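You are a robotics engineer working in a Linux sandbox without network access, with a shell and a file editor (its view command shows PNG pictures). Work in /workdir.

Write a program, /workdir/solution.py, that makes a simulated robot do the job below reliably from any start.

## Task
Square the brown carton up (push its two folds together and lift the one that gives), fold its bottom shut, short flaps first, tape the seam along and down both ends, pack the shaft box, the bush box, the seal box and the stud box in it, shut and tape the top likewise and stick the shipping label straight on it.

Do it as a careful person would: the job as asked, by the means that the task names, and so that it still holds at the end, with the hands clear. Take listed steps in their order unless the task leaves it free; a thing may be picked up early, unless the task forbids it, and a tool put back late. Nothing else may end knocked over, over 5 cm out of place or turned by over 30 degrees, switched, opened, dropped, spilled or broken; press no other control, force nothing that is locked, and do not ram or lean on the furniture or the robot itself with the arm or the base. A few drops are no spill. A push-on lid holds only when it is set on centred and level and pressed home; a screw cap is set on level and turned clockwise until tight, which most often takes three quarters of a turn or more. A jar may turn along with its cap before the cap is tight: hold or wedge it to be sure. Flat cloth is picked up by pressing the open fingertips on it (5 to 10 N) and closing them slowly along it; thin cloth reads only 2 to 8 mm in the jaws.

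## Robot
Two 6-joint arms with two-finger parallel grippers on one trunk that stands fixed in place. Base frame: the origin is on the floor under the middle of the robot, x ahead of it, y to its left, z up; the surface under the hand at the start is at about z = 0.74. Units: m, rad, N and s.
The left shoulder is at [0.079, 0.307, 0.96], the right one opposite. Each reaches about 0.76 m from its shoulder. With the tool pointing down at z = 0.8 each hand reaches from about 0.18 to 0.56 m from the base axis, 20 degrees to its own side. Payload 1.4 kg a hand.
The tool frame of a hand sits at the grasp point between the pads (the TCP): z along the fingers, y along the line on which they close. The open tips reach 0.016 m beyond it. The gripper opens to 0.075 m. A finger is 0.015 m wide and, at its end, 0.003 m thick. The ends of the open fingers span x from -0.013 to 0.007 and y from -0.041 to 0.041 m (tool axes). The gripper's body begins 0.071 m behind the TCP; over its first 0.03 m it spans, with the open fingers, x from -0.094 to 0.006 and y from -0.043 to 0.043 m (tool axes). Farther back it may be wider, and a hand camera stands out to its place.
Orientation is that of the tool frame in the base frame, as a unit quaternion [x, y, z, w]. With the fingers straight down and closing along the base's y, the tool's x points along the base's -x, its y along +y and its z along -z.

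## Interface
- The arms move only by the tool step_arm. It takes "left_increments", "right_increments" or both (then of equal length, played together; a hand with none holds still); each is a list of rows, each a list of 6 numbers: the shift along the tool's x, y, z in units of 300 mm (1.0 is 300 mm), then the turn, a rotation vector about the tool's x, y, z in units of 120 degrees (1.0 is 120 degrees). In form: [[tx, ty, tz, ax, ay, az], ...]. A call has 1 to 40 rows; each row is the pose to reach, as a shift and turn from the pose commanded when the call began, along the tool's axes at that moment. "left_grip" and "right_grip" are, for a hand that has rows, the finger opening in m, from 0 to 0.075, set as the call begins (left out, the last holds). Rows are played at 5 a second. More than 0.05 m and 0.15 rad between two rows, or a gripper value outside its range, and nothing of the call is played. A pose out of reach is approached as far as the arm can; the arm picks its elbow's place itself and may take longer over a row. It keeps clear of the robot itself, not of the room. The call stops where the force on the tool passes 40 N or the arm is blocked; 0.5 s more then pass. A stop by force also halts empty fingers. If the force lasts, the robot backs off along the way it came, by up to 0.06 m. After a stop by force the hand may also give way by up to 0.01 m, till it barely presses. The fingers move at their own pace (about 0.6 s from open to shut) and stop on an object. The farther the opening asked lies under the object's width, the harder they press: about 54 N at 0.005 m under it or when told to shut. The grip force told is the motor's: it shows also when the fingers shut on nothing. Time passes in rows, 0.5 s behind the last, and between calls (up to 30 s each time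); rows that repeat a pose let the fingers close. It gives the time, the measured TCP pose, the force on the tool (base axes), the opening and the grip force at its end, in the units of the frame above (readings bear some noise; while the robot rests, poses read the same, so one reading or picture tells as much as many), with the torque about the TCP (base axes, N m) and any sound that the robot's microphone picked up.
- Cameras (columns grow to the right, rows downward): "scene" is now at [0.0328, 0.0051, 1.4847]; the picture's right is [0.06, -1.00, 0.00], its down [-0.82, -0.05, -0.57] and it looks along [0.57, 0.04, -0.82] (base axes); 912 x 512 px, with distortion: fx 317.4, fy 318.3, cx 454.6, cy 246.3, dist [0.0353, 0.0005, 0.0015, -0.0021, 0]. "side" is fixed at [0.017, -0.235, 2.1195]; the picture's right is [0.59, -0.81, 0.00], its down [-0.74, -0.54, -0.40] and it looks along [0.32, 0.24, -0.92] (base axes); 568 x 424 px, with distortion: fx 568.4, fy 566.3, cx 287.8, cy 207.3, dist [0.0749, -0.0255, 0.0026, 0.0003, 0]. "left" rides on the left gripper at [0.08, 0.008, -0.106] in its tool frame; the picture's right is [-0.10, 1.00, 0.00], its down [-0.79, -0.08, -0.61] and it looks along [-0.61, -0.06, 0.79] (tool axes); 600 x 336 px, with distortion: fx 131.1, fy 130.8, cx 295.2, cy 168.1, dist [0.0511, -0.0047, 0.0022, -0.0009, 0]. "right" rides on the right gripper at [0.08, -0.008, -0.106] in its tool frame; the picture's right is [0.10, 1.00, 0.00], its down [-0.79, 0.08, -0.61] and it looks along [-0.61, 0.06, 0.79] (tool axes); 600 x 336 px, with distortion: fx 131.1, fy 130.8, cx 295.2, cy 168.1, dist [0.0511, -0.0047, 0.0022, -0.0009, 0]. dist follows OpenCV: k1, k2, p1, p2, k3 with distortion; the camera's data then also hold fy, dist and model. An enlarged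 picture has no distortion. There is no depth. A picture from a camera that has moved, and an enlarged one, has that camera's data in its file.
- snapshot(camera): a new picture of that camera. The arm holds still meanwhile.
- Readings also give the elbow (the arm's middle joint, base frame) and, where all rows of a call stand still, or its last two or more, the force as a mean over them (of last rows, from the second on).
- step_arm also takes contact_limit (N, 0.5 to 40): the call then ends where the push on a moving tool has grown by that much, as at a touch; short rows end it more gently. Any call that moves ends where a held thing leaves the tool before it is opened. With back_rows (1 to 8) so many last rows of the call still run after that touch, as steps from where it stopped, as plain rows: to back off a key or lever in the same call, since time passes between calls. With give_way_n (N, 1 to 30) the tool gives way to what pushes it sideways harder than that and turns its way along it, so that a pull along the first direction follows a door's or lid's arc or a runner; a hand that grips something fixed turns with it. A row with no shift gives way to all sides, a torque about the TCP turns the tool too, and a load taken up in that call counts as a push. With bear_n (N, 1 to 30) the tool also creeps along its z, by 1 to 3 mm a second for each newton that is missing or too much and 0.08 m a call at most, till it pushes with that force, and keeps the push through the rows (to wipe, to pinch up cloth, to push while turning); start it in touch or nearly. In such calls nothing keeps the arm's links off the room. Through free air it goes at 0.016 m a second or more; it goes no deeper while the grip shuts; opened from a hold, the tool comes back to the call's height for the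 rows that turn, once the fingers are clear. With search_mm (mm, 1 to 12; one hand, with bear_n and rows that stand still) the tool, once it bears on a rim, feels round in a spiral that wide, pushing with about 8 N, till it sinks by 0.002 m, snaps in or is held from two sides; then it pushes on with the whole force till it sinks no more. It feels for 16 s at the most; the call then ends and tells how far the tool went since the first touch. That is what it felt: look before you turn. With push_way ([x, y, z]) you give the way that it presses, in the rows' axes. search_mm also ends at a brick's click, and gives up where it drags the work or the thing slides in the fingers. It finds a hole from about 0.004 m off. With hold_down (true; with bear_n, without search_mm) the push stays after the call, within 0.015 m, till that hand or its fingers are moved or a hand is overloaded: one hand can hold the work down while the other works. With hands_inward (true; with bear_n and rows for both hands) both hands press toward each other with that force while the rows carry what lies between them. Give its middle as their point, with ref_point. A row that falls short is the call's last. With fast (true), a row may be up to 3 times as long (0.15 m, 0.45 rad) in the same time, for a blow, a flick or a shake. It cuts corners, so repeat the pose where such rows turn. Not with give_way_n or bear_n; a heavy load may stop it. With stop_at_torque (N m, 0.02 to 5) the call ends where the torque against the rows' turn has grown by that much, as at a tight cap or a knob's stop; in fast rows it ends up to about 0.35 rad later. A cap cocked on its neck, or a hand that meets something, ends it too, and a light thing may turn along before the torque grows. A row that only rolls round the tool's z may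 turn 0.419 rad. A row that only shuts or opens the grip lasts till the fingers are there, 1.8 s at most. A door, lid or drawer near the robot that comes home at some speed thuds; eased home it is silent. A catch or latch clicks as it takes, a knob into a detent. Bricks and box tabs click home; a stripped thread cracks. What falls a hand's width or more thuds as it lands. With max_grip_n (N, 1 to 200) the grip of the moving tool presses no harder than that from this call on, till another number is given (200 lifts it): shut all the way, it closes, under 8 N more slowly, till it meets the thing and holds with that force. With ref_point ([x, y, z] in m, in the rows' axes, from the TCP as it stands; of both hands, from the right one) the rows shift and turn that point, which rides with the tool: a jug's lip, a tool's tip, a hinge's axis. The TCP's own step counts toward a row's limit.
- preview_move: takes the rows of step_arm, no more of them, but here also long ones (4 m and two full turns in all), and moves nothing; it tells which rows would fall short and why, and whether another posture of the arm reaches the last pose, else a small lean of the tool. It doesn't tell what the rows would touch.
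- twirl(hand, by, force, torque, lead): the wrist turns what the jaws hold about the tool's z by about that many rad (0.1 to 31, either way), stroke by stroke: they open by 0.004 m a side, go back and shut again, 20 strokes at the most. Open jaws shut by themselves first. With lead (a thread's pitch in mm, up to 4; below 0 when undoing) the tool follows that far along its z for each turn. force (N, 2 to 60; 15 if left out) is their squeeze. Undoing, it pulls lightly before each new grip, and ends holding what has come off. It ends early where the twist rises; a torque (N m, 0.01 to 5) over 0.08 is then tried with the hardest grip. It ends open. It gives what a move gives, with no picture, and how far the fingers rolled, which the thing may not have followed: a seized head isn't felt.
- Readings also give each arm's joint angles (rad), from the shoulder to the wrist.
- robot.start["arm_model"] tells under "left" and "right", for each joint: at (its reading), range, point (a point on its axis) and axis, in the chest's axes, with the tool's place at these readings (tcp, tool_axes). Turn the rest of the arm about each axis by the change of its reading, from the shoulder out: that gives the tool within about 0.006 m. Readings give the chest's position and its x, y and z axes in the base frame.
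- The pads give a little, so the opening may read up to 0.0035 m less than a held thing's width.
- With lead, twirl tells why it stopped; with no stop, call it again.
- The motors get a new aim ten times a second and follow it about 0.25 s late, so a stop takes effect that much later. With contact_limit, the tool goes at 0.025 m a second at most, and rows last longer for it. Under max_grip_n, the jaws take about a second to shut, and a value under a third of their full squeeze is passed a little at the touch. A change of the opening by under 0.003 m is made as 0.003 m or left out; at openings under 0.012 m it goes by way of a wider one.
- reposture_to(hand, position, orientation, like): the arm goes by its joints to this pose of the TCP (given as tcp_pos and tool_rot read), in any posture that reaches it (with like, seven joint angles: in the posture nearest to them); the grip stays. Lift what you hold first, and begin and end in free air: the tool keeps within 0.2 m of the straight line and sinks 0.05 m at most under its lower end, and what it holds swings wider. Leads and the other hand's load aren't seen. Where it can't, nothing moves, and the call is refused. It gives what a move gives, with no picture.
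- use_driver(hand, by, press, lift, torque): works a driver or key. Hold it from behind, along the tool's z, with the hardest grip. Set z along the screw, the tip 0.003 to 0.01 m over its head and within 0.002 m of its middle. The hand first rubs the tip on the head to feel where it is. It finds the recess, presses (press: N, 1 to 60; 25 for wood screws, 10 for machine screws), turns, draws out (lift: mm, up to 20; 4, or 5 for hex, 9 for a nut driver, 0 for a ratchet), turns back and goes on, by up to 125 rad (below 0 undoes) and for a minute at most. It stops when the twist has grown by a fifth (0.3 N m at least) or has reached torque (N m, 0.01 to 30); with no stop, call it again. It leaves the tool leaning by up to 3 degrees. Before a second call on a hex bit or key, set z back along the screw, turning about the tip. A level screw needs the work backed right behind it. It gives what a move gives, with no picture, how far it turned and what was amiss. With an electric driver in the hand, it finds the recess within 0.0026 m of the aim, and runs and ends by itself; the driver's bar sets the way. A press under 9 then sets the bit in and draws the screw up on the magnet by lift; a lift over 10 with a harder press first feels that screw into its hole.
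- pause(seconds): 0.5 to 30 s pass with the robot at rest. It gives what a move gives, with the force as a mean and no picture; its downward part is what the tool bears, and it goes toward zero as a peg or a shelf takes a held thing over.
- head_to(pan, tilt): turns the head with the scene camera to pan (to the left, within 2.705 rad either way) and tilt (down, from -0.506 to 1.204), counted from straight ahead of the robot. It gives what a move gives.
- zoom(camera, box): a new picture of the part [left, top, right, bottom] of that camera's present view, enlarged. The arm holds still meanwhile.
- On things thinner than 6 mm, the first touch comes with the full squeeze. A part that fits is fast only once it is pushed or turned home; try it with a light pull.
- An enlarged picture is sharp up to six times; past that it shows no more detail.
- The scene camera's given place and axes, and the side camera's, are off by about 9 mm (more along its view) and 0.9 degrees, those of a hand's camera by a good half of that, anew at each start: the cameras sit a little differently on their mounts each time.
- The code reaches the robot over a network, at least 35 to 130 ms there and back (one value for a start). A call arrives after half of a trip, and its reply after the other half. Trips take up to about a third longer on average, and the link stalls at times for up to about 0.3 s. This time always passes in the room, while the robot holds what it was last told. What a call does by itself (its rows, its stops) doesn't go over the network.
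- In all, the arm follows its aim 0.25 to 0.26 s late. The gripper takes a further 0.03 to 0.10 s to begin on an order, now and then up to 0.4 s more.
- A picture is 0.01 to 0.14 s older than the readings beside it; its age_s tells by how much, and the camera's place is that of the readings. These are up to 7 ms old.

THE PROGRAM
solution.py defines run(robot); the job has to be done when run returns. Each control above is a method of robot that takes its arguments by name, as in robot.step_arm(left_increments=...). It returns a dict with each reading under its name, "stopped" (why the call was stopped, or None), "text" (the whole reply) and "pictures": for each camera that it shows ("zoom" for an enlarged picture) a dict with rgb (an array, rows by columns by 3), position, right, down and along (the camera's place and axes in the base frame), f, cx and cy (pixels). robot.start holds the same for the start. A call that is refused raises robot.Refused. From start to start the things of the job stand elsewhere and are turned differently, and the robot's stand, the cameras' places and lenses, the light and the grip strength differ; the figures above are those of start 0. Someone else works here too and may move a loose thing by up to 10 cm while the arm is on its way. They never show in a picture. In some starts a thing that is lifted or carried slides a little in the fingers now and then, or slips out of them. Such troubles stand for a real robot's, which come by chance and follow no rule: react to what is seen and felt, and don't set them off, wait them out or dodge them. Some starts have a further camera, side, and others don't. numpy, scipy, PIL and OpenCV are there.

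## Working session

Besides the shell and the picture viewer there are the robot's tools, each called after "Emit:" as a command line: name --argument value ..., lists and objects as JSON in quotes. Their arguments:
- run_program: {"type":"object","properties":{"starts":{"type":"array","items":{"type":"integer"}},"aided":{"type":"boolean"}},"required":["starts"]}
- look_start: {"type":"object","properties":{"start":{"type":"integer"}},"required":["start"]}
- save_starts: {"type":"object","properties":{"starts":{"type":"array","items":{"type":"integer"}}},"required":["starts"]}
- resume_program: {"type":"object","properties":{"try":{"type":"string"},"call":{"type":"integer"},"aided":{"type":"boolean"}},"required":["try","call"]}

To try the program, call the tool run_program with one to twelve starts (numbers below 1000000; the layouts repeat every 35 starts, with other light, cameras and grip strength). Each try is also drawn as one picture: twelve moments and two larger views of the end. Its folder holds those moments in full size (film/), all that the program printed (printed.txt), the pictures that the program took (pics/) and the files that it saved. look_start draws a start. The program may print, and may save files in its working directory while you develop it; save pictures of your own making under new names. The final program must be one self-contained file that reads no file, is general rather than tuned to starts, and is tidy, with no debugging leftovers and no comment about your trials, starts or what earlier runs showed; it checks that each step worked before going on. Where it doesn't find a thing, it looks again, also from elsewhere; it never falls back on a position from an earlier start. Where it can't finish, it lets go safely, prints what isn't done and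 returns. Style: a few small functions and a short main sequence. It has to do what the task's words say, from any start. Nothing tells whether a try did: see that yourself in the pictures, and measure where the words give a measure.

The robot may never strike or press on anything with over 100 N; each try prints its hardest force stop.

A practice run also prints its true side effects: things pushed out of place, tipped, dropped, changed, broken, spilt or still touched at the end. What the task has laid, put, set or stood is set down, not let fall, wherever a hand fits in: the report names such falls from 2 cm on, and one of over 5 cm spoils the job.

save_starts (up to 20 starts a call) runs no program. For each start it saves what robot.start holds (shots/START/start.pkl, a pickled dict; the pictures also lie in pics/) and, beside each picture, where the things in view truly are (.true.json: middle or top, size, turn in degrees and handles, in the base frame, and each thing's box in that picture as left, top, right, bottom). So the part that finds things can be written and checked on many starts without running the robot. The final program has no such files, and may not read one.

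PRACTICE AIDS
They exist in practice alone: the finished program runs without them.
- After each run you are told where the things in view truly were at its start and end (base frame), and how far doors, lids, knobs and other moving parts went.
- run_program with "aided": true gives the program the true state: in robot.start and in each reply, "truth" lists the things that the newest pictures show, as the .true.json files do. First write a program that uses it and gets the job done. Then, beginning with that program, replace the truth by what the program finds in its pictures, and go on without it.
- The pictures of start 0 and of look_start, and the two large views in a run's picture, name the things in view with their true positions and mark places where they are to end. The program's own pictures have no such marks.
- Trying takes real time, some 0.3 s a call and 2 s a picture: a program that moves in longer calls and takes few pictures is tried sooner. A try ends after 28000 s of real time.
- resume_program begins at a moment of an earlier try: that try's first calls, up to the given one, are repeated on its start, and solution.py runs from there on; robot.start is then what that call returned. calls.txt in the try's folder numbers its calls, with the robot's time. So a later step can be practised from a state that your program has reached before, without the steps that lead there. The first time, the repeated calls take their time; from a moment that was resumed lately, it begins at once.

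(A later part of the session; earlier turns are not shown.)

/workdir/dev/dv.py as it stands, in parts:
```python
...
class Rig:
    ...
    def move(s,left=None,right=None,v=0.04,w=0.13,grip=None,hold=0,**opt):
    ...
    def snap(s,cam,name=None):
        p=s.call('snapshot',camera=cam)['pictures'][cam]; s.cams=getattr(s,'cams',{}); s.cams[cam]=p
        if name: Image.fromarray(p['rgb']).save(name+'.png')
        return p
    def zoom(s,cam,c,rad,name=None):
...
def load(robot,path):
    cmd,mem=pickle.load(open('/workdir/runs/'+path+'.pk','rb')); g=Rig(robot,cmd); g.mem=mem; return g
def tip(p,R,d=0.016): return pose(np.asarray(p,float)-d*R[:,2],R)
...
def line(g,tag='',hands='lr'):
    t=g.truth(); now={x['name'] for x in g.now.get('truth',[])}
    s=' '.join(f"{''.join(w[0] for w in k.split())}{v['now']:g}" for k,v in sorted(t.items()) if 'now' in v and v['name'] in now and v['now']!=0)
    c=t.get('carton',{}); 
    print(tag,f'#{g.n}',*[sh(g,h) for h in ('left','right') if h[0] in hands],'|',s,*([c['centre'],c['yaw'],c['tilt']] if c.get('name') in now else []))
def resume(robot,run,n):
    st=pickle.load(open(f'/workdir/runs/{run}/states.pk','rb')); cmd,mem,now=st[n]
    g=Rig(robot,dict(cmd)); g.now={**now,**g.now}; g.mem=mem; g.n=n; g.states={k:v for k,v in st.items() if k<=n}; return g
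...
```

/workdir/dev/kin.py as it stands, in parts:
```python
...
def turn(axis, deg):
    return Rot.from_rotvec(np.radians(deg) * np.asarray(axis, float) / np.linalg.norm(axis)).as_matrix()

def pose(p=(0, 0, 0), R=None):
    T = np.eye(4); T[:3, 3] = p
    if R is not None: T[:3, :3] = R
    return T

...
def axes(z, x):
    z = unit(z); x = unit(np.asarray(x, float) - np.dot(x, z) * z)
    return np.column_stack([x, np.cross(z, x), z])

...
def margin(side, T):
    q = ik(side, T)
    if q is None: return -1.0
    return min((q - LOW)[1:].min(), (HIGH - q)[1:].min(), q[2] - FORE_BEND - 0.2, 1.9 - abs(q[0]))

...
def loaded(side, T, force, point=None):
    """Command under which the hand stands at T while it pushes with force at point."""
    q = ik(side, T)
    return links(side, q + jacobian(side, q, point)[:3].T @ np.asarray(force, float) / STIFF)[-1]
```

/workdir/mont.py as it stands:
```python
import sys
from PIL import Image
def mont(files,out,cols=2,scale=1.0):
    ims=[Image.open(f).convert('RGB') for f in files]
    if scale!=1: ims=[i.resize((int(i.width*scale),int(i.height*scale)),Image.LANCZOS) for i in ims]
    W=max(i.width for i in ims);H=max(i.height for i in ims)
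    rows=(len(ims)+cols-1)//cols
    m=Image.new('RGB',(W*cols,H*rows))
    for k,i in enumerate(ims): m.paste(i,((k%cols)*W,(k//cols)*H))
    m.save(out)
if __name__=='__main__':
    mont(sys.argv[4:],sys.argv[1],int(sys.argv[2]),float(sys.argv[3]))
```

```bash
cd /workdir; ls; ls dev runs; cat dev/kin.py dev/dv.py; cat solution.py
```

```text
dev
mont.py
pics
runs
shots
solution.py
start0
tools_ov.py
v
dev:
__pycache__
dv.py
kin.py

runs:
003_start0
004_start0
005_start2
006_start31
007_start31
008_start31
009_start31
010_start31
011_start31
012_start31
013_start31
014_start31
import numpy as np
from scipy.spatial.transform import Rotation as Rot

X, Y, Z = np.eye(3)
LOW = np.array([-2.583, -1.536, 0.035, -1.536, -1.536, -2.059])
HIGH = np.array([3.019, 2.059, 3.054, 1.536, 1.536, 2.059])
UPPER, FORE, FORE_BEND, WRIST, HAND = 0.264, 0.2522, 0.2402, 0.0739, np.array([0.044, 0, 0.1664])

def turn(axis, deg):
    return Rot.from_rotvec(np.radians(deg) * np.asarray(axis, float) / np.linalg.norm(axis)).as_matrix()

def pose(p=(0, 0, 0), R=None):
    T = np.eye(4); T[:3, 3] = p
    if R is not None: T[:3, :3] = R
    return T

def unit(v):
    v = np.asarray(v, float); return v / np.linalg.norm(v)

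def axes(z, x):
    z = unit(z); x = unit(np.asarray(x, float) - np.dot(x, z) * z)
    return np.column_stack([x, np.cross(z, x), z])

def ik(side, T):
    """yaw (ccw), shoulder, elbow, wrist pitch, wrist yaw, roll; None if too far."""
    R = T[:3, :3]
    p = T[:3, 3] - R @ HAND - [0.06, 0.3 if side == 'left' else -0.3, 0.96]
    yaw = np.arctan2(p[1], p[0])
    L = turn(Z, -np.degrees(yaw)) @ R
    z = L[:, 2]
    swing = np.arcsin(np.clip(z[1], -1, 1))
    pitch = np.arctan2(z[0], z[2])
    if pitch < -0.5: pitch += 2 * np.pi
    r, h = np.hypot(p[0], p[1]) - 0.02 - WRIST * np.sin(pitch), p[2] - WRIST * np.cos(pitch)
    c = (r * r + h * h - UPPER ** 2 - FORE ** 2) / (2 * UPPER * FORE)
    if abs(c) > 1: return None
    bend = np.arccos(c)
    sh = np.arctan2(r, h) - np.arctan2(FORE * np.sin(bend), UPPER + FORE * c)
    el = bend + FORE_BEND
    x0 = np.array([np.cos(pitch), 0, -np.sin(pitch)])
    roll = np.arctan2(np.cross(x0, L[:, 0]) @ z, x0 @ L[:, 0])
    return np.array([yaw, sh, el, pitch - sh - el, swing, roll])

def margin(side, T):
    q = ik(side, T)
    if q is None: return -1.0
    return min((q - LOW)[1:].min(), (HIGH - q)[1:].min(), q[2] - FORE_BEND - 0.2, 1.9 - abs(q[0]))

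def links(side, q):
    yaw, sh, el, wp, sw, roll = q
    Rz = turn(Z, np.degrees(yaw)); o = np.array([0.06, 0.3 if side == 'left' else -0.3, 0.96])
    d = lambda a: Rz @ np.array([np.sin(a), 0, np.cos(a)])
    s = o + 0.02 * Rz[:, 0]; e = s + UPPER * d(sh); w = e + FORE * d(sh + el - FORE_BEND); p5 = w + WRIST * d(sh + el + wp)
    R = Rz @ turn(Y, np.degrees(sh + el + wp)) @ turn(X, -np.degrees(sw)) @ turn(Z, np.degrees(roll))
    return s, e, w, p5, pose(p5 + R @ HAND, R)

STIFF = np.array([80., 80, 80, 10, 10, 10])
def jacobian(side, q, point=None):
    T = links(side, q)[-1]; J = np.zeros((6, 6)); point = T[:3, 3] if point is None else point
    for i in range(6):
        D = links(side, q + 1e-5 * np.eye(6)[i])[-1] @ np.linalg.inv(T)
        J[:3, i] = (D[:3, :3] @ point + D[:3, 3] - point) / 1e-5
        J[3:, i] = Rot.from_matrix(D[:3, :3]).as_rotvec() / 1e-5
    return J

def loaded(side, T, force, point=None):
    """Command under which the hand stands at T while it pushes with force at point."""
    q = ik(side, T)
    return links(side, q + jacobian(side, q, point)[:3].T @ np.asarray(force, float) / STIFF)[-1]
import numpy as np, pickle, json, os
from PIL import Image
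from kin import *
np.set_printoptions(precision=4,suppress=True,linewidth=200)
DOWN=axes(-Z,-X)
def between(A,B,s):
    dv=Rot.from_matrix(A[:3,:3].T@B[:3,:3]).as_rotvec()
    return pose(A[:3,3]+s*(B[:3,3]-A[:3,3]),A[:3,:3]@Rot.from_rotvec(s*dv).as_matrix())
def gap(A,B):
    return np.linalg.norm(A[:3,3]-B[:3,3]), Rot.from_matrix(A[:3,:3].T@B[:3,:3]).magnitude()
class Rig:
    def __init__(s,robot,cmd=None):
        s.robot=robot; s.now={}; s.take(robot.start); s.cmd=cmd or {h:s.at(h) for h in ('left','right')}; s.n=0; s.log=[]
    def take(s,r):
        s.now.update(r); s.last=r; return r
    def at(s,h): return pose(s.now[h+'_tcp_pos'],Rot.from_quat(s.now[h+'_tool_rot']).as_matrix())
    def call(s,name,**k):
        s.n+=1; r=s.take(getattr(s.robot,name)(**k)); return r
    def play(s,paths,grip=None,**opt):
        n=max(len(p) for p in paths.values())
        for h,p in paths.items():
            m=[margin(h,T) for T in p]; i=int(np.argmin(m))
            if m[i]<0: print('  MARGIN',h,i,len(p),round(m[i],2),p[i][:3,3],ik(h,p[i]))
        for i in range(0,n,40):
            k=dict(opt)
            for h,p in paths.items():
                p=(list(p)+[p[-1]]*n)[i:min(n,i+40)]; inv=np.linalg.inv(s.cmd[h]); rows=[]
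                for T in p:
                    D=inv@T; rows.append([float(v) for v in np.r_[D[:3,3]/0.3,Rot.from_matrix(D[:3,:3]).as_rotvec()/np.radians(120)]])
                k[h+'_increments']=rows
                if grip and h in grip and i==0: k[h+'_grip']=grip[h]
            r=s.call('step_arm',**k)
            short=[v for a,v in r.items() if 'out of reach' in a]
            for h,p in paths.items(): s.cmd[h]=p[min(len(p),i+40)-1]
            if not (r['stopped'] or short): s.log.append(({h:s.cmd[h] for h in s.cmd},{a:b for a,b in r.items() if a not in('text','pictures')})); pickle.dump(s.log,open('log.pk','wb'))
            if r['stopped'] or short:
                print('  STOP',s.n,(r['stopped'] or '')[:90],[x[:90] for x in short])
                if short and not getattr(s,'lax',0): s.end(); raise SystemExit
                for h in paths: s.cmd[h]=s.at(h)
                return r
        return r
    def move(s,left=None,right=None,v=0.04,w=0.13,grip=None,hold=0,**opt):
        goals={h:(g if isinstance(g,list) else [g]) for h,g in (('left',left),('right',right)) if g is not None}
        paths={h:[] for h in goals}; cur={h:s.cmd[h] for h in goals}
        for j in range(max(len(g) for g in goals.values())):
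            nxt={h:g[min(j,len(g)-1)] for h,g in goals.items()}
            n=max(1,int(np.ceil(max(max(gap(cur[h],nxt[h])[0]/v,gap(cur[h],nxt[h])[1]/w) for h in goals))))
            for h in goals: paths[h]+=[between(cur[h],nxt[h],(i+1)/n) for i in range(n)]
            cur=nxt
        for h in goals: paths[h]+=[paths[h][-1]]*hold
        return s.play(paths,grip,**opt)
    def grip(s,h,o,**opt): return s.play({h:[s.cmd[h]]*3},{h:o},**opt)
    def jump(s,h,T,**k):
        r=s.call('reposture_to',hand=h,position=[float(v) for v in T[:3,3]],orientation=[float(v) for v in Rot.from_matrix(T[:3,:3]).as_quat()],**k); s.cmd[h]=T; return r
    def settle(s,h,T,n=2):
        for _ in range(n):
            A=s.at(h); C=s.cmd[h]
            s.move(**{h:pose(C[:3,3]+T[:3,3]-A[:3,3],T[:3,:3]@A[:3,:3].T@C[:3,:3])})
    def show(s,h,tag=''):
        A=s.at(h);C=s.cmd[h]
        print(f"{tag} #{s.n} {h[0]} at {A[:3,3].round(3)} d_mm {((A-C)[:3,3]*1000).round(1)} d_deg {np.degrees(Rot.from_matrix(A[:3,:3]@C[:3,:3].T).as_rotvec()).round(1)} F {s.now[h+'_ft_force']} M {s.now[h+'_ft_torque']} o {s.now[h+'_opening']} g {s.now[h+'_gripper_force']}")
    def snap(s,cam,name=None):
        p=s.call('snapshot',camera=cam)['pictures'][cam]; s.cams=getattr(s,'cams',{}); s.cams[cam]=p
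        if name: Image.fromarray(p['rgb']).save(name+'.png')
        return p
    def zoom(s,cam,c,rad,name=None):
        p=getattr(s,'cams',{}).get(cam)
        if p is None or cam in ('left','right'): p=s.snap(cam)
        d=np.asarray(c)-p['position']; z=d@p['along']; u=p['cx']+p['f']*(d@p['right'])/z; v=p['cy']+p['f']*(d@p['down'])/z; r=p['f']*rad/z
        H,W=p['rgb'].shape[:2]; a=W/H
        box=[int(max(0,u-r*a)),int(max(0,v-r)),int(min(W,u+r*a)),int(min(H,v+r))]
        q=s.call('zoom',camera=cam,box=box)['pictures']['zoom']
        if name:
            Image.fromarray(q['rgb']).save(name+'.png'); pickle.dump({**{k:v for k,v in q.items() if k!='rgb'},'L':s.at('left'),'R':s.at('right'),'truth':s.now.get('truth')},open(name+'.pkl','wb'))
        return q
    def truth(s):
        s.tr=getattr(s,'tr',{})
        s.tr.update({t['name'].replace('brown carton ','').replace('brown ',''):t for t in s.now.get('truth',[])}); return s.tr
def state(g,tag=''):
    t=g.truth(); now={x['name'] for x in g.now.get('truth',[])}
    s=' '.join(f"{''.join(w[0] for w in k.split())}={v['now']:.0f}" for k,v in sorted(t.items()) if 'now' in v and v['name'] in now)
    c=t.get('carton',{}); print('   ',tag,s,'| root',c.get('centre'),c.get('yaw'),c.get('tilt'), '' if c.get('name') in now else '(old)')
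def save(g,name): pickle.dump((g.cmd,getattr(g,'mem',{})),open(name+'.pk','wb')); print('SAVE',name,g.n)
def load(robot,path):
    cmd,mem=pickle.load(open('/workdir/runs/'+path+'.pk','rb')); g=Rig(robot,cmd); g.mem=mem; return g
def tip(p,R,d=0.016): return pose(np.asarray(p,float)-d*R[:,2],R)
def sh(g,h):
    A=g.at(h);C=g.cmd[h]; f=lambda v,n=0:','.join(f'{x:.{n}f}' for x in v)
    return f"{h[0].upper()}({f(A[:3,3]*1000)}) d({f((A-C)[:3,3]*1000)}) r({f(np.degrees(Rot.from_matrix(A[:3,:3]@C[:3,:3].T).as_rotvec()))}) F({f(g.now[h+'_ft_force'])}) o{g.now[h+'_opening']*1000:.0f}"
def line(g,tag='',hands='lr'):
    t=g.truth(); now={x['name'] for x in g.now.get('truth',[])}
    s=' '.join(f"{''.join(w[0] for w in k.split())}{v['now']:g}" for k,v in sorted(t.items()) if 'now' in v and v['name'] in now and v['now']!=0)
    c=t.get('carton',{}); 
    print(tag,f'#{g.n}',*[sh(g,h) for h in ('left','right') if h[0] in hands],'|',s,*([c['centre'],c['yaw'],c['tilt']] if c.get('name') in now else []))
def resume(robot,run,n):
    st=pickle.load(open(f'/workdir/runs/{run}/states.pk','rb')); cmd,mem,now=st[n]
    g=Rig(robot,dict(cmd)); g.now={**now,**g.now}; g.mem=mem; g.n=n; g.states={k:v for k,v in st.items() if k<=n}; return g
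_call=Rig.call
def _keep(s):
    s.states=getattr(s,'states',{}); s.states[s.n]=(dict(s.cmd),pickle.loads(pickle.dumps(getattr(s,'mem',{}))),{a:b for a,b in s.now.items() if a not in('text','pictures','truth')}); pickle.dump(s.states,open('states.pk','wb'))
def _c(s,name,**k):
    _keep(s); return _call(s,name,**k)
Rig.call=_c; Rig.end=_keep
import sys; sys.path.insert(0,'/workdir/dev')
from dv import *
def gun(g):
    t=g.truth()['red tape gun']; print('   gun',t['centre'],t['yaw'],t['tilt'],t['size'],t.get('handles'),g.now['right_gripper_force'],g.now['right_ft_torque'])
def run(robot):
    g=resume(robot,'012_start31',45); 
    g.move(left=g.cmd['left']@pose([0,0,-0.04]))
    g.move(left=[pose([0.36,0.36,0.86],turn(X,-50)@DOWN),pose([0.42,0.42,0.95],turn(Y,-15)@turn(X,-30)@DOWN)],right=[pose([0.38,-0.05,0.96],turn(X,30)@DOWN),pose([0.36,-0.2,0.97],DOWN)],grip={'right':0.06})
    g.snap('scene'); t=g.truth()['red tape gun']; G=pose(t['centre'],turn(Z,t['yaw']))
    H=pose([-0.065,-0.0168,-0.004],DOWN); T=G@H
    g.move(right=[pose(T[:3,3]+0.08*Z,T[:3,:3]),T],v=0.02); g.settle('right',T,1); line(g,'at','r'); g.grip('right',0.0); line(g,'shut','r'); gun(g)
    g.zoom('scene',G[:3,3],0.1,'a')
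    g.move(right=pose(T[:3,3]+0.08*Z,T[:3,:3]),v=0.01); line(g,'up','r'); gun(g)
    g.call('pause',seconds=5); gun(g)
    g.zoom('scene',G[:3,3]+0.07*Z,0.12,'b'); g.snap('right','c')
    g.end()
```

```bash
cd /workdir; ls runs/014_start31 runs/014_start31/film; python3 mont.py v/a.png 2 1 runs/014_start31/a.png runs/014_start31/b.png runs/014_start31/c.png; cat shots/31/*scene*.true.json 2>/dev/null | head -100; ls shots/31 pics | head -30
```

```text
runs/014_start31:
a.pkl
a.png
b.pkl
b.png
c.png
calls.txt
film
film.png
log.pk
pics
printed.txt
solution.py
states.pk

runs/014_start31/film:
00_121s.png
01_121s.png
02_131s.png
03_131s.png
04_131s.png
05_135s.png
06_135s.png
07_143s.png
08_143s.png
09_143s.png
10_149s.png
11_149s.png
pics:

shots/31:
pics
start.pkl
```

View /workdir/v/a.png

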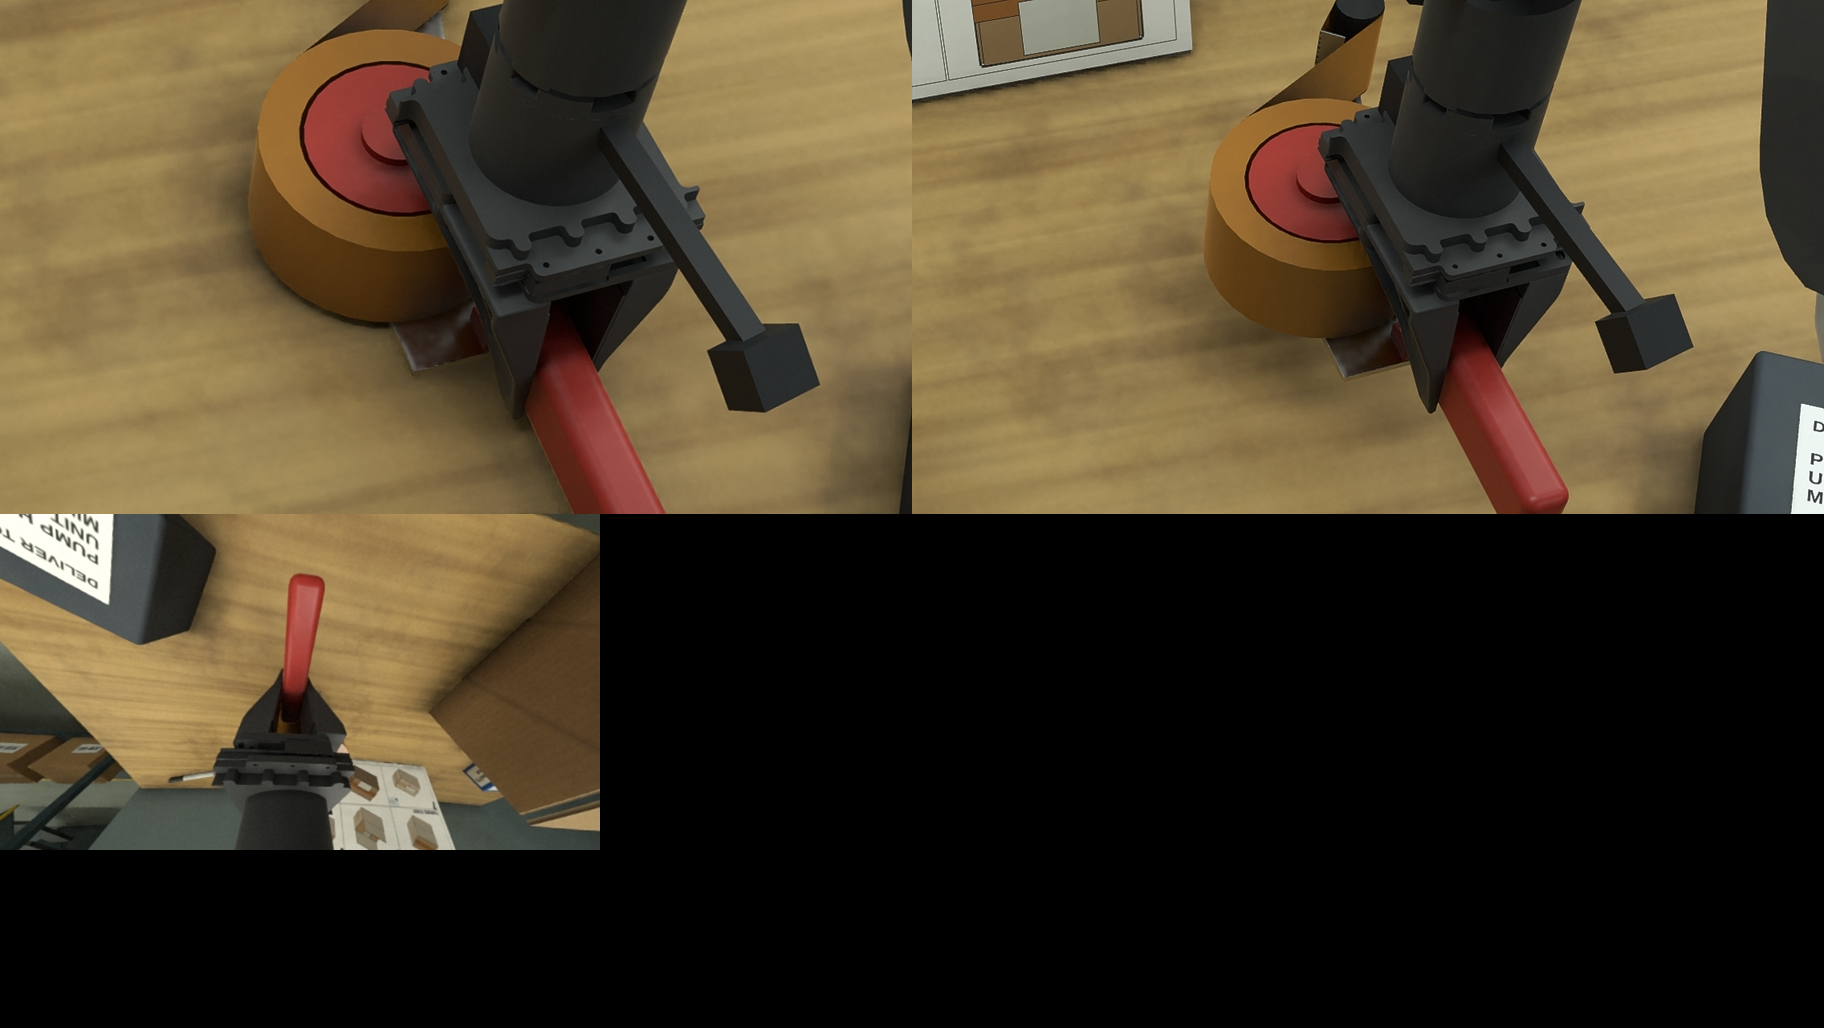

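View /workdir/start0/pics/000_scene.png

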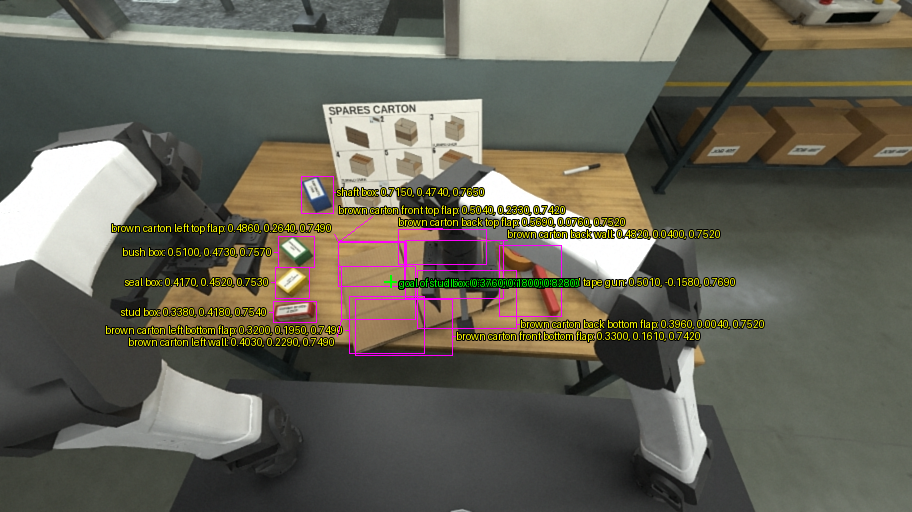

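View /workdir/runs/014_start31/film.png

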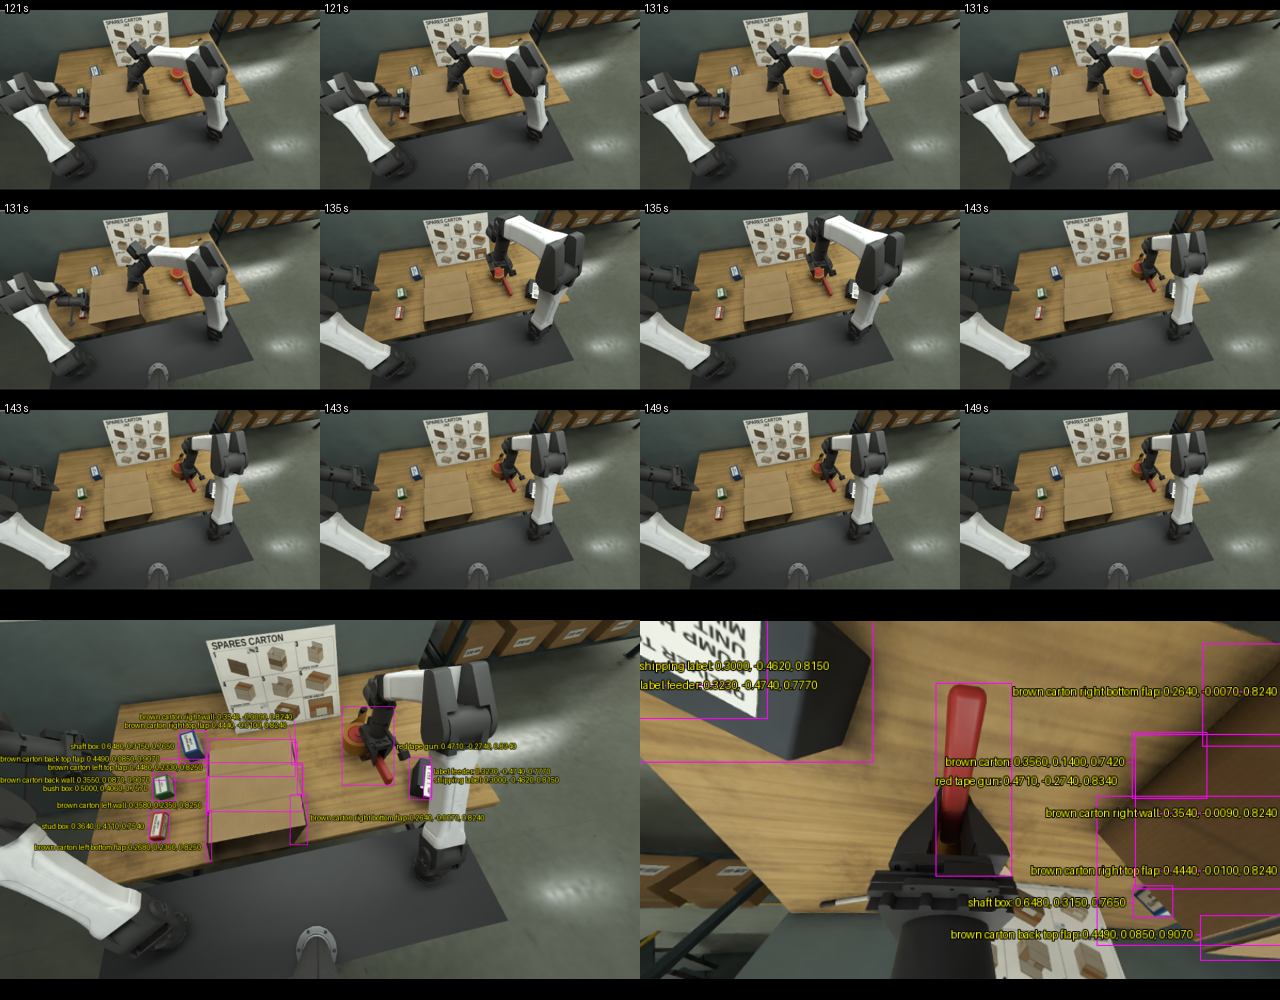

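```bash
cd /workdir; ls shots/31/pics; python3 - <<'E'
import json,glob
f=glob.glob('shots/31/pics/*scene*.true.json')[0]
d=json.load(open(f))
for t in (d if isinstance(d,list) else d.get('things',d)): print({k:v for k,v in t.items() if k!='box'})
E
ls v; cat runs/014_start31/printed.txt
```

```text
000_left.json
000_left.png
000_left.true.json
000_right.json
000_right.png
000_right.true.json
000_scene.json
000_scene.png
000_scene.true.json
000_side.json
000_side.png
000_side.true.json
{'name': 'brown carton', 'centre': [0.357, 0.168, 0.742], 'size': [0.24, 0.101, 0.004], 'yaw': -90.0, 'tilt': 0, 'foot_top_z': [0.74, 0.743]}
{'name': 'shaft box', 'centre': [0.648, 0.315, 0.765], 'size': [0.096, 0.052, 0.05], 'yaw': 13.0, 'tilt': 0, 'foot_top_z': [0.74, 0.79]}
{'name': 'brown carton inside', 'top': [0.313, 0.167, 0.828], 'size': [0.228, 0.158], 'yaw': -90.0}
{'name': 'bush box', 'centre': [0.5, 0.406, 0.757], 'size': [0.072, 0.046, 0.034], 'yaw': 10.0, 'tilt': 0, 'foot_top_z': [0.74, 0.774]}
{'name': 'seal box', 'centre': [0.57, 0.203, 0.753], 'size': [0.056, 0.05, 0.026], 'yaw': 54.0, 'tilt': 0, 'foot_top_z': [0.74, 0.766]}
{'name': 'stud box', 'centre': [0.367, 0.39, 0.754], 'size': [0.084, 0.032, 0.028], 'yaw': -4.0, 'tilt': 0, 'foot_top_z': [0.74, 0.768]}
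{'name': 'shipping label', 'centre': [0.3, -0.462, 0.815], 'size': [0.076, 0.114, 0.0], 'yaw': -118.0, 'tilt': 0, 'foot_top_z': [0.814, 0.816]}
{'name': 'brown carton back bottom flap', 'centre': [0.265, -0.003, 0.752], 'handles': [[0.23, -0.042, 0.752]], 'moves': 'turns', 'axis': [0.01, -1.0, 0.0], 'pivot': [0.308, -0.003, 0.752], 'now': 0.0, 'shut_open': [90.0, 0.0]}
{'name': 'brown carton back wall', 'centre': [0.359, -0.002, 0.752], 'moves': 'turns', 'axis': [-1.0, -0.01, 0.0], 'pivot': [0.36, -0.122, 0.75], 'now': 178.0, 'shut_open': [90.0, 0.0]}
{'name': 'brown carton left bottom flap', 'centre': [0.267, 0.202, 0.749], 'handles': [[0.233, 0.175, 0.75]], 'moves': 'turns', 'axis': [0.01, -1.0, 0.03], 'pivot': [0.31, 0.203, 0.749], 'now': 0.0, 'shut_open': [90.0, 0.0]}
{'name': 'brown carton left wall', 'centre': [0.357, 0.203, 0.749], 'moves': 'turns', 'axis': [-1.0, -0.01, 0.0], 'pivot': [0.358, 0.118, 0.75], 'now': 2.0, 'shut_open': [90.0, 0.0]}
{'name': 'brown carton back top flap', 'centre': [0.452, -0.001, 0.752], 'handles': [[0.487, -0.001, 0.752]], 'moves': 'turns', 'axis': [-0.01, 1.0, 0.0], 'pivot': [0.409, -0.002, 0.752], 'now': 0.0, 'shut_open': [90.0, 0.0]}
{'name': 'brown carton front bottom flap', 'centre': [0.264, 0.167, 0.742], 'handles': [[0.228, 0.206, 0.742]], 'moves': 'turns', 'axis': [-0.01, 1.0, 0.0], 'pivot': [0.307, 0.167, 0.742], 'now': 0.0, 'shut_open': [90.0, 0.0]}
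{'name': 'brown carton left top flap', 'centre': [0.447, 0.204, 0.749], 'handles': [[0.482, 0.204, 0.749]], 'moves': 'turns', 'axis': [-0.01, 1.0, -0.03], 'pivot': [0.404, 0.203, 0.749], 'now': 0.0, 'shut_open': [90.0, 0.0]}
{'name': 'brown carton front top flap', 'centre': [0.451, 0.168, 0.742], 'handles': [[0.486, 0.169, 0.742]], 'moves': 'turns', 'axis': [0.01, -1.0, 0.0], 'pivot': [0.408, 0.168, 0.742], 'now': 0.0, 'shut_open': [90.0, 0.0]}
{'name': 'red tape gun', 'centre': [0.48, -0.273, 0.769], 'size': [0.307, 0.125, 0.058], 'yaw': 5.0, 'tilt': 0, 'foot_top_z': [0.74, 0.798], 'handles': [[0.389, -0.298, 0.769]]}
a.png
b.png
m.png
at #50 R(414,-294,764) d(-0,1,2) r(-0,-0,-0) F(-7,0,1) o60 | bw108.2 ltf0.3 lw71.8 rw71.8 [0.356, 0.14, 0.742] -91.0 0
shut #51 R(415,-295,763) d(1,-0,2) r(-0,-0,-0) F(1,2,0) o22 | bw108.2 ltf0.3 lw71.8 rw71.8 [0.356, 0.14, 0.742] -91.0 0
   gun [0.48, -0.273, 0.769] 5.0 0 [0.307, 0.125, 0.058] [[0.389, -0.298, 0.769]] 52.0 [-0.13, -0.06, -0.05]
up #53 R(406,-296,833) d(-11,-0,-12) r(-1,3,-0) F(-0,0,-5) o22 | bw108.2 ltf0.3 lw71.8 rw71.8 [0.356, 0.14, 0.742] -91.0 0
   gun [0.471, -0.274, 0.833] 5.0 3 [0.307, 0.125, 0.058] [[0.379, -0.299, 0.839]] 52.7 [-0.13, 0.27, 0.02]
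   gun [0.471, -0.274, 0.834] 5.0 3 [0.307, 0.125, 0.058] [[0.379, -0.299, 0.84]] 53.0 [-0.07, 0.3, -0.02]
```

```bash
cd /workdir; cat runs/012_start31/printed.txt | tail -12; cat runs/012_start31/solution.py; cd dev; python3 - <<'E'
from dv import *
def hand(side,c,p,s,flip,half=0.12):
    sg=1 if side=='left' else -1
    z=np.array([0,-sg*np.sin(np.radians(s)),-np.cos(np.radians(s))]); R=axes(z,flip*Z)
    R=turn(Y,p)@R
    return tip(np.array(c)+sg*half*Y,R)
for c in ([0.356,0.14,0.825],[0.356,0.14,0.9],[0.42,0.05,0.825],[0.42,0.05,0.9],[0.5,0.05,0.825],[0.5,0.05,0.9]):
  for s in (50,65):
    for flip in (1,-1):
      print(c,s,flip,*[' '.join(f'{margin(h,hand(h,c,p,s,flip)):5.2f}' for p in (-90,-70,-45,-20,0,20,45))+' |' for h in ('left','right')])
E
```

```text
a95 #35 L(360,295,771) d(2,4,26) r(0,3,1) F(-2,-1,12) o0 R(359,52,930) d(1,-0,11) r(2,-1,0) F(-0,-2,2) o0 | bw78.8 ftf0.1 lw101.2 rw101.2 [0.362, 0.162, 0.756] -89.0 7
a105 #36 L(360,295,771) d(2,4,26) r(0,3,1) F(1,2,12) o0 R(358,83,926) d(0,3,13) r(2,-1,0) F(-2,-2,2) o0 | bw67.9 ftf0.1 lw112.1 rw112.1 [0.362, 0.162, 0.756] -89.0 7
a115 #37 L(361,295,771) d(3,4,26) r(-0,3,1) F(0,2,12) o0 R(358,112,916) d(1,5,16) r(3,-1,1) F(-3,-3,2) o0 | bw57.4 ftf0.1 lw122.6 rw122.6 [0.362, 0.162, 0.756] -89.0 7
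a125 #38 L(361,296,771) d(3,4,26) r(-0,3,1) F(0,2,12) o0 R(358,140,901) d(1,8,16) r(3,-1,1) F(-6,-6,3) o0 | bw46.7 ftf0.1 lw133.3 rw133.3 [0.362, 0.162, 0.757] -90.0 7
a133 #39 L(361,296,771) d(3,5,26) r(0,3,1) F(1,0,11) o0 R(364,147,899) d(7,-3,30) r(3,-1,0) F(-0,-8,7) o0 | bw45 ftf1.5 ltf0.3 lw135 rw135 [0.365, 0.162, 0.757] -88.0 7
 #40 L(361,296,770) d(3,5,25) r(0,3,1) F(0,2,12) o0 R(364,148,898) d(7,-3,29) r(3,-1,0) F(-2,-7,8) o0 | bw45 ftf1.5 ltf0.3 lw135 rw135 [0.365, 0.163, 0.757] -88.0 7
rel #42 R(355,83,938) d(-2,3,-2) r(-0,0,-0) F(7,5,0) o0 | bw81.7 ltf0.3 lw98.3 rw98.3 [0.356, 0.14, 0.742] -91.0 0
10s #43 R(355,82,938) d(-1,2,-3) r(-0,0,-0) F(0,1,-1) o0 | bw86 ltf0.3 lw94 rw94 [0.356, 0.14, 0.742] -91.0 0
10s #44 R(355,82,939) d(-1,2,-2) r(-0,0,-0) F(1,1,1) o0 | bw86 ltf0.3 lw94 rw94 [0.356, 0.14, 0.742] -91.0 0
10s #45 R(356,82,939) d(-1,2,-2) r(-0,0,-0) F(1,0,-1) o0 | bw86 ltf0.3 lw94 rw94 [0.356, 0.14, 0.742] -91.0 0
import sys; sys.path.insert(0,'/workdir/dev')
from dv import *
def run(robot):
    g=resume(robot,'009_start31',33); g.snap('scene'); 
    c=np.array([0.36,0.164,0.74]); hinge=c-0.12*Y+0.004*Z
    RL=turn(X,-62)@DOWN; RR=turn(X,45)@DOWN; L=c+0.12*Y
    def at(a,r=0.17): a=np.radians(a); return hinge+r*np.array([0,-np.cos(a),np.sin(a)])
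    for a in (95,105,115,125,133):
        p=at(a); f=unit(L-p)*4
        g.move(left=loaded('left',tip(L,RL),-4*Y-2*Z,L),right=loaded('right',tip(p,RR),f,p),v=0.006,w=0.06); line(g,f'a{a}')
    g.call('pause',seconds=30); line(g)
    g.zoom('scene',c+0.08*Z,0.18,'c')
    g.move(right=g.cmd['right']@pose([0,0,-0.1]),v=0.02); line(g,'rel','r')
    for i in range(3): g.call('pause',seconds=10); line(g,'10s','r')
    g.end()
[0.356, 0.14, 0.825] 50 1 -0.64  0.22  0.44  0.63  0.61  0.30 -0.06 | -0.57 -0.19  0.06 -0.11 -0.19 -0.21 -0.15 |
[0.356, 0.14, 0.825] 50 -1 -1.16  0.01 -0.06  0.04  0.13  0.22 -0.21 | -0.61 -0.14  0.45  0.70  0.86  0.66  0.44 |
[0.356, 0.14, 0.825] 65 1 -0.22  0.14  0.31  0.47  0.39  0.19 -0.06 | -0.43 -0.17  0.04 -0.18 -0.34 -0.48 -0.61 |
[0.356, 0.14, 0.825] 65 -1  0.07 -0.76 -0.80 -0.44 -0.22 -0.03 -0.25 | -0.63 -0.30  0.25  0.58  0.64  0.48  0.29 |
[0.356, 0.14, 0.9] 50 1 -0.39  0.22  0.44  0.63  0.36  0.08 -0.24 | -0.33  0.15  0.06 -0.11 -0.19 -0.21 -0.15 |
[0.356, 0.14, 0.9] 50 -1 -0.95  0.01 -0.06  0.04  0.13 -0.01 -0.41 | -0.36  0.26  0.52  0.82  0.86  0.66  0.32 |
[0.356, 0.14, 0.9] 65 1 -0.36  0.14  0.31  0.36  0.19  0.01 -0.22 | -0.21  0.10  0.04 -0.18 -0.34 -0.48 -0.61 |
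[0.356, 0.14, 0.9] 65 -1 -0.08 -0.76 -0.80 -0.44 -0.22 -0.15 -0.43 | -0.38  0.08  0.43  0.65  0.64  0.48  0.29 |
[0.42, 0.05, 0.825] 50 1 -0.49  0.14  0.58  0.63  0.65  0.42 -0.09 | -0.47 -0.02  0.30  0.24  0.23  0.24  0.14 |
[0.42, 0.05, 0.825] 50 -1 -0.85 -0.20  0.38  0.57  0.57  0.36 -0.33 | -0.68 -0.16  0.45  0.78  0.72  0.61 -0.11 |
[0.42, 0.05, 0.825] 65 1 -0.29  0.25  0.31  0.37  0.42  0.40 -0.01 | -0.29  0.07  0.30  0.23  0.19  0.19  0.25 |
[0.42, 0.05, 0.825] 65 -1 -0.66  0.03  0.36  0.37  0.38  0.33 -0.23 | -0.60 -0.18  0.49  0.54  0.45  0.38  0.26 |
[0.42, 0.05, 0.9] 50 1 -0.26  0.45  0.58  0.63  0.62  0.21 -0.27 | -0.24  0.29  0.30  0.24  0.23  0.24 -0.04 |
[0.42, 0.05, 0.9] 50 -1 -0.59  0.18  0.48  0.57  0.57  0.12 -0.56 | -0.42  0.26  0.53  0.85  0.72  0.42 -0.36 |
[0.42, 0.05, 0.9] 65 1 -0.08  0.25  0.31  0.37  0.42  0.22 -0.17 | -0.09  0.32  0.30  0.23  0.19  0.19  0.24 |
[0.42, 0.05, 0.9] 65 -1 -0.41  0.31  0.36  0.37  0.38  0.11 -0.42 | -0.35  0.19  0.52  0.54  0.45  0.38  0.06 |
[0.5, 0.05, 0.825] 50 1 -0.17  0.40  0.60  0.63  0.62  0.13 -1.00 | -0.15  0.28  0.33  0.28  0.27  0.29 -1.00 |
[0.5, 0.05, 0.825] 50 -1 -0.44  0.16  0.55  0.56  0.55 -0.00 -1.00 | -0.35  0.14  0.78  0.80  0.70  0.27 -1.00 |
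[0.5, 0.05, 0.825] 65 1  0.01  0.28  0.32  0.37  0.42  0.12 -0.48 |  0.01  0.37  0.33  0.27  0.25  0.25  0.00 |
[0.5, 0.05, 0.825] 65 -1 -0.30  0.31  0.37  0.39  0.40  0.02 -1.00 | -0.26  0.14  0.58  0.50  0.44  0.37 -1.00 |
[0.5, 0.05, 0.9] 50 1  0.02  0.55  0.60  0.63  0.45 -0.07 -1.00 |  0.03  0.41  0.33  0.28  0.27  0.23 -1.00 |
[0.5, 0.05, 0.9] 50 -1 -0.22  0.49  0.55  0.56  0.41 -1.00 -1.00 | -0.14  0.44  0.78  0.80  0.68 -0.06 -1.00 |
[0.5, 0.05, 0.9] 65 1  0.17  0.28  0.32  0.37  0.39 -0.03 -0.57 |  0.17  0.41  0.33  0.27  0.25  0.25 -0.14 |
[0.5, 0.05, 0.9] 65 -1 -0.10  0.35  0.37  0.39  0.37 -0.23 -1.00 | -0.06  0.41  0.58  0.50  0.44  0.36 -1.00 |
```

```bash
cd /workdir; cat > solution.py <<'E'
import sys; sys.path.insert(0,'/workdir/dev')
from dv import *
def hand(side,c,p,s,out=0,F=0,half=0.12):
    sg=1 if side=='left' else -1
    z=np.array([0,-sg*np.sin(np.radians(s)),-np.cos(np.radians(s))]); R=turn(Y,p)@axes(z,sg*Z)
    P=np.array(c)+sg*(half+out)*Y
    return loaded(side,tip(P,R),-sg*F*Y,P)
def both(c,p,s,**k): return {h:hand(h,c,p,s,**k) for h in ('left','right')}
def run(robot):
    g=resume(robot,'012_start31',45); c=np.array([0.356,0.14,0.83])
    g.move(left=g.cmd['left']@pose([0,0,-0.03]))
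    b=both(c,-60,50,out=0.06)
    g.move(left=[pose(b['left'][:3,3]+0.03*Z,g.cmd['left'][:3,:3]),b['left']],right=[pose([0.356,-0.05,0.96],g.cmd['right'][:3,:3]),b['right']],grip={'left':0.075,'right':0.075}); g.snap('scene'); line(g,'pre')
    g.move(**both(c,-60,50),v=0.015); line(g,'touch')
    g.move(**both(c,-60,50,F=8),v=0.01); line(g,'sq')
    g.zoom('scene',c,0.25,'a')
    c2=np.array([0.38,0.09,0.92])
    g.move(**both(c2,-60,50,F=8),v=0.015); line(g,'up')
    for p in (-30,0,30):
        seq=[both(c2,q,50,F=8) for q in np.arange(p-25,p+1,5)]
        g.move(left=[b['left'] for b in seq],right=[b['right'] for b in seq]); line(g,f'p{p}')
    g.zoom('scene',c2,0.25,'b')
    g.end()
E
```

```text
(no output)
```

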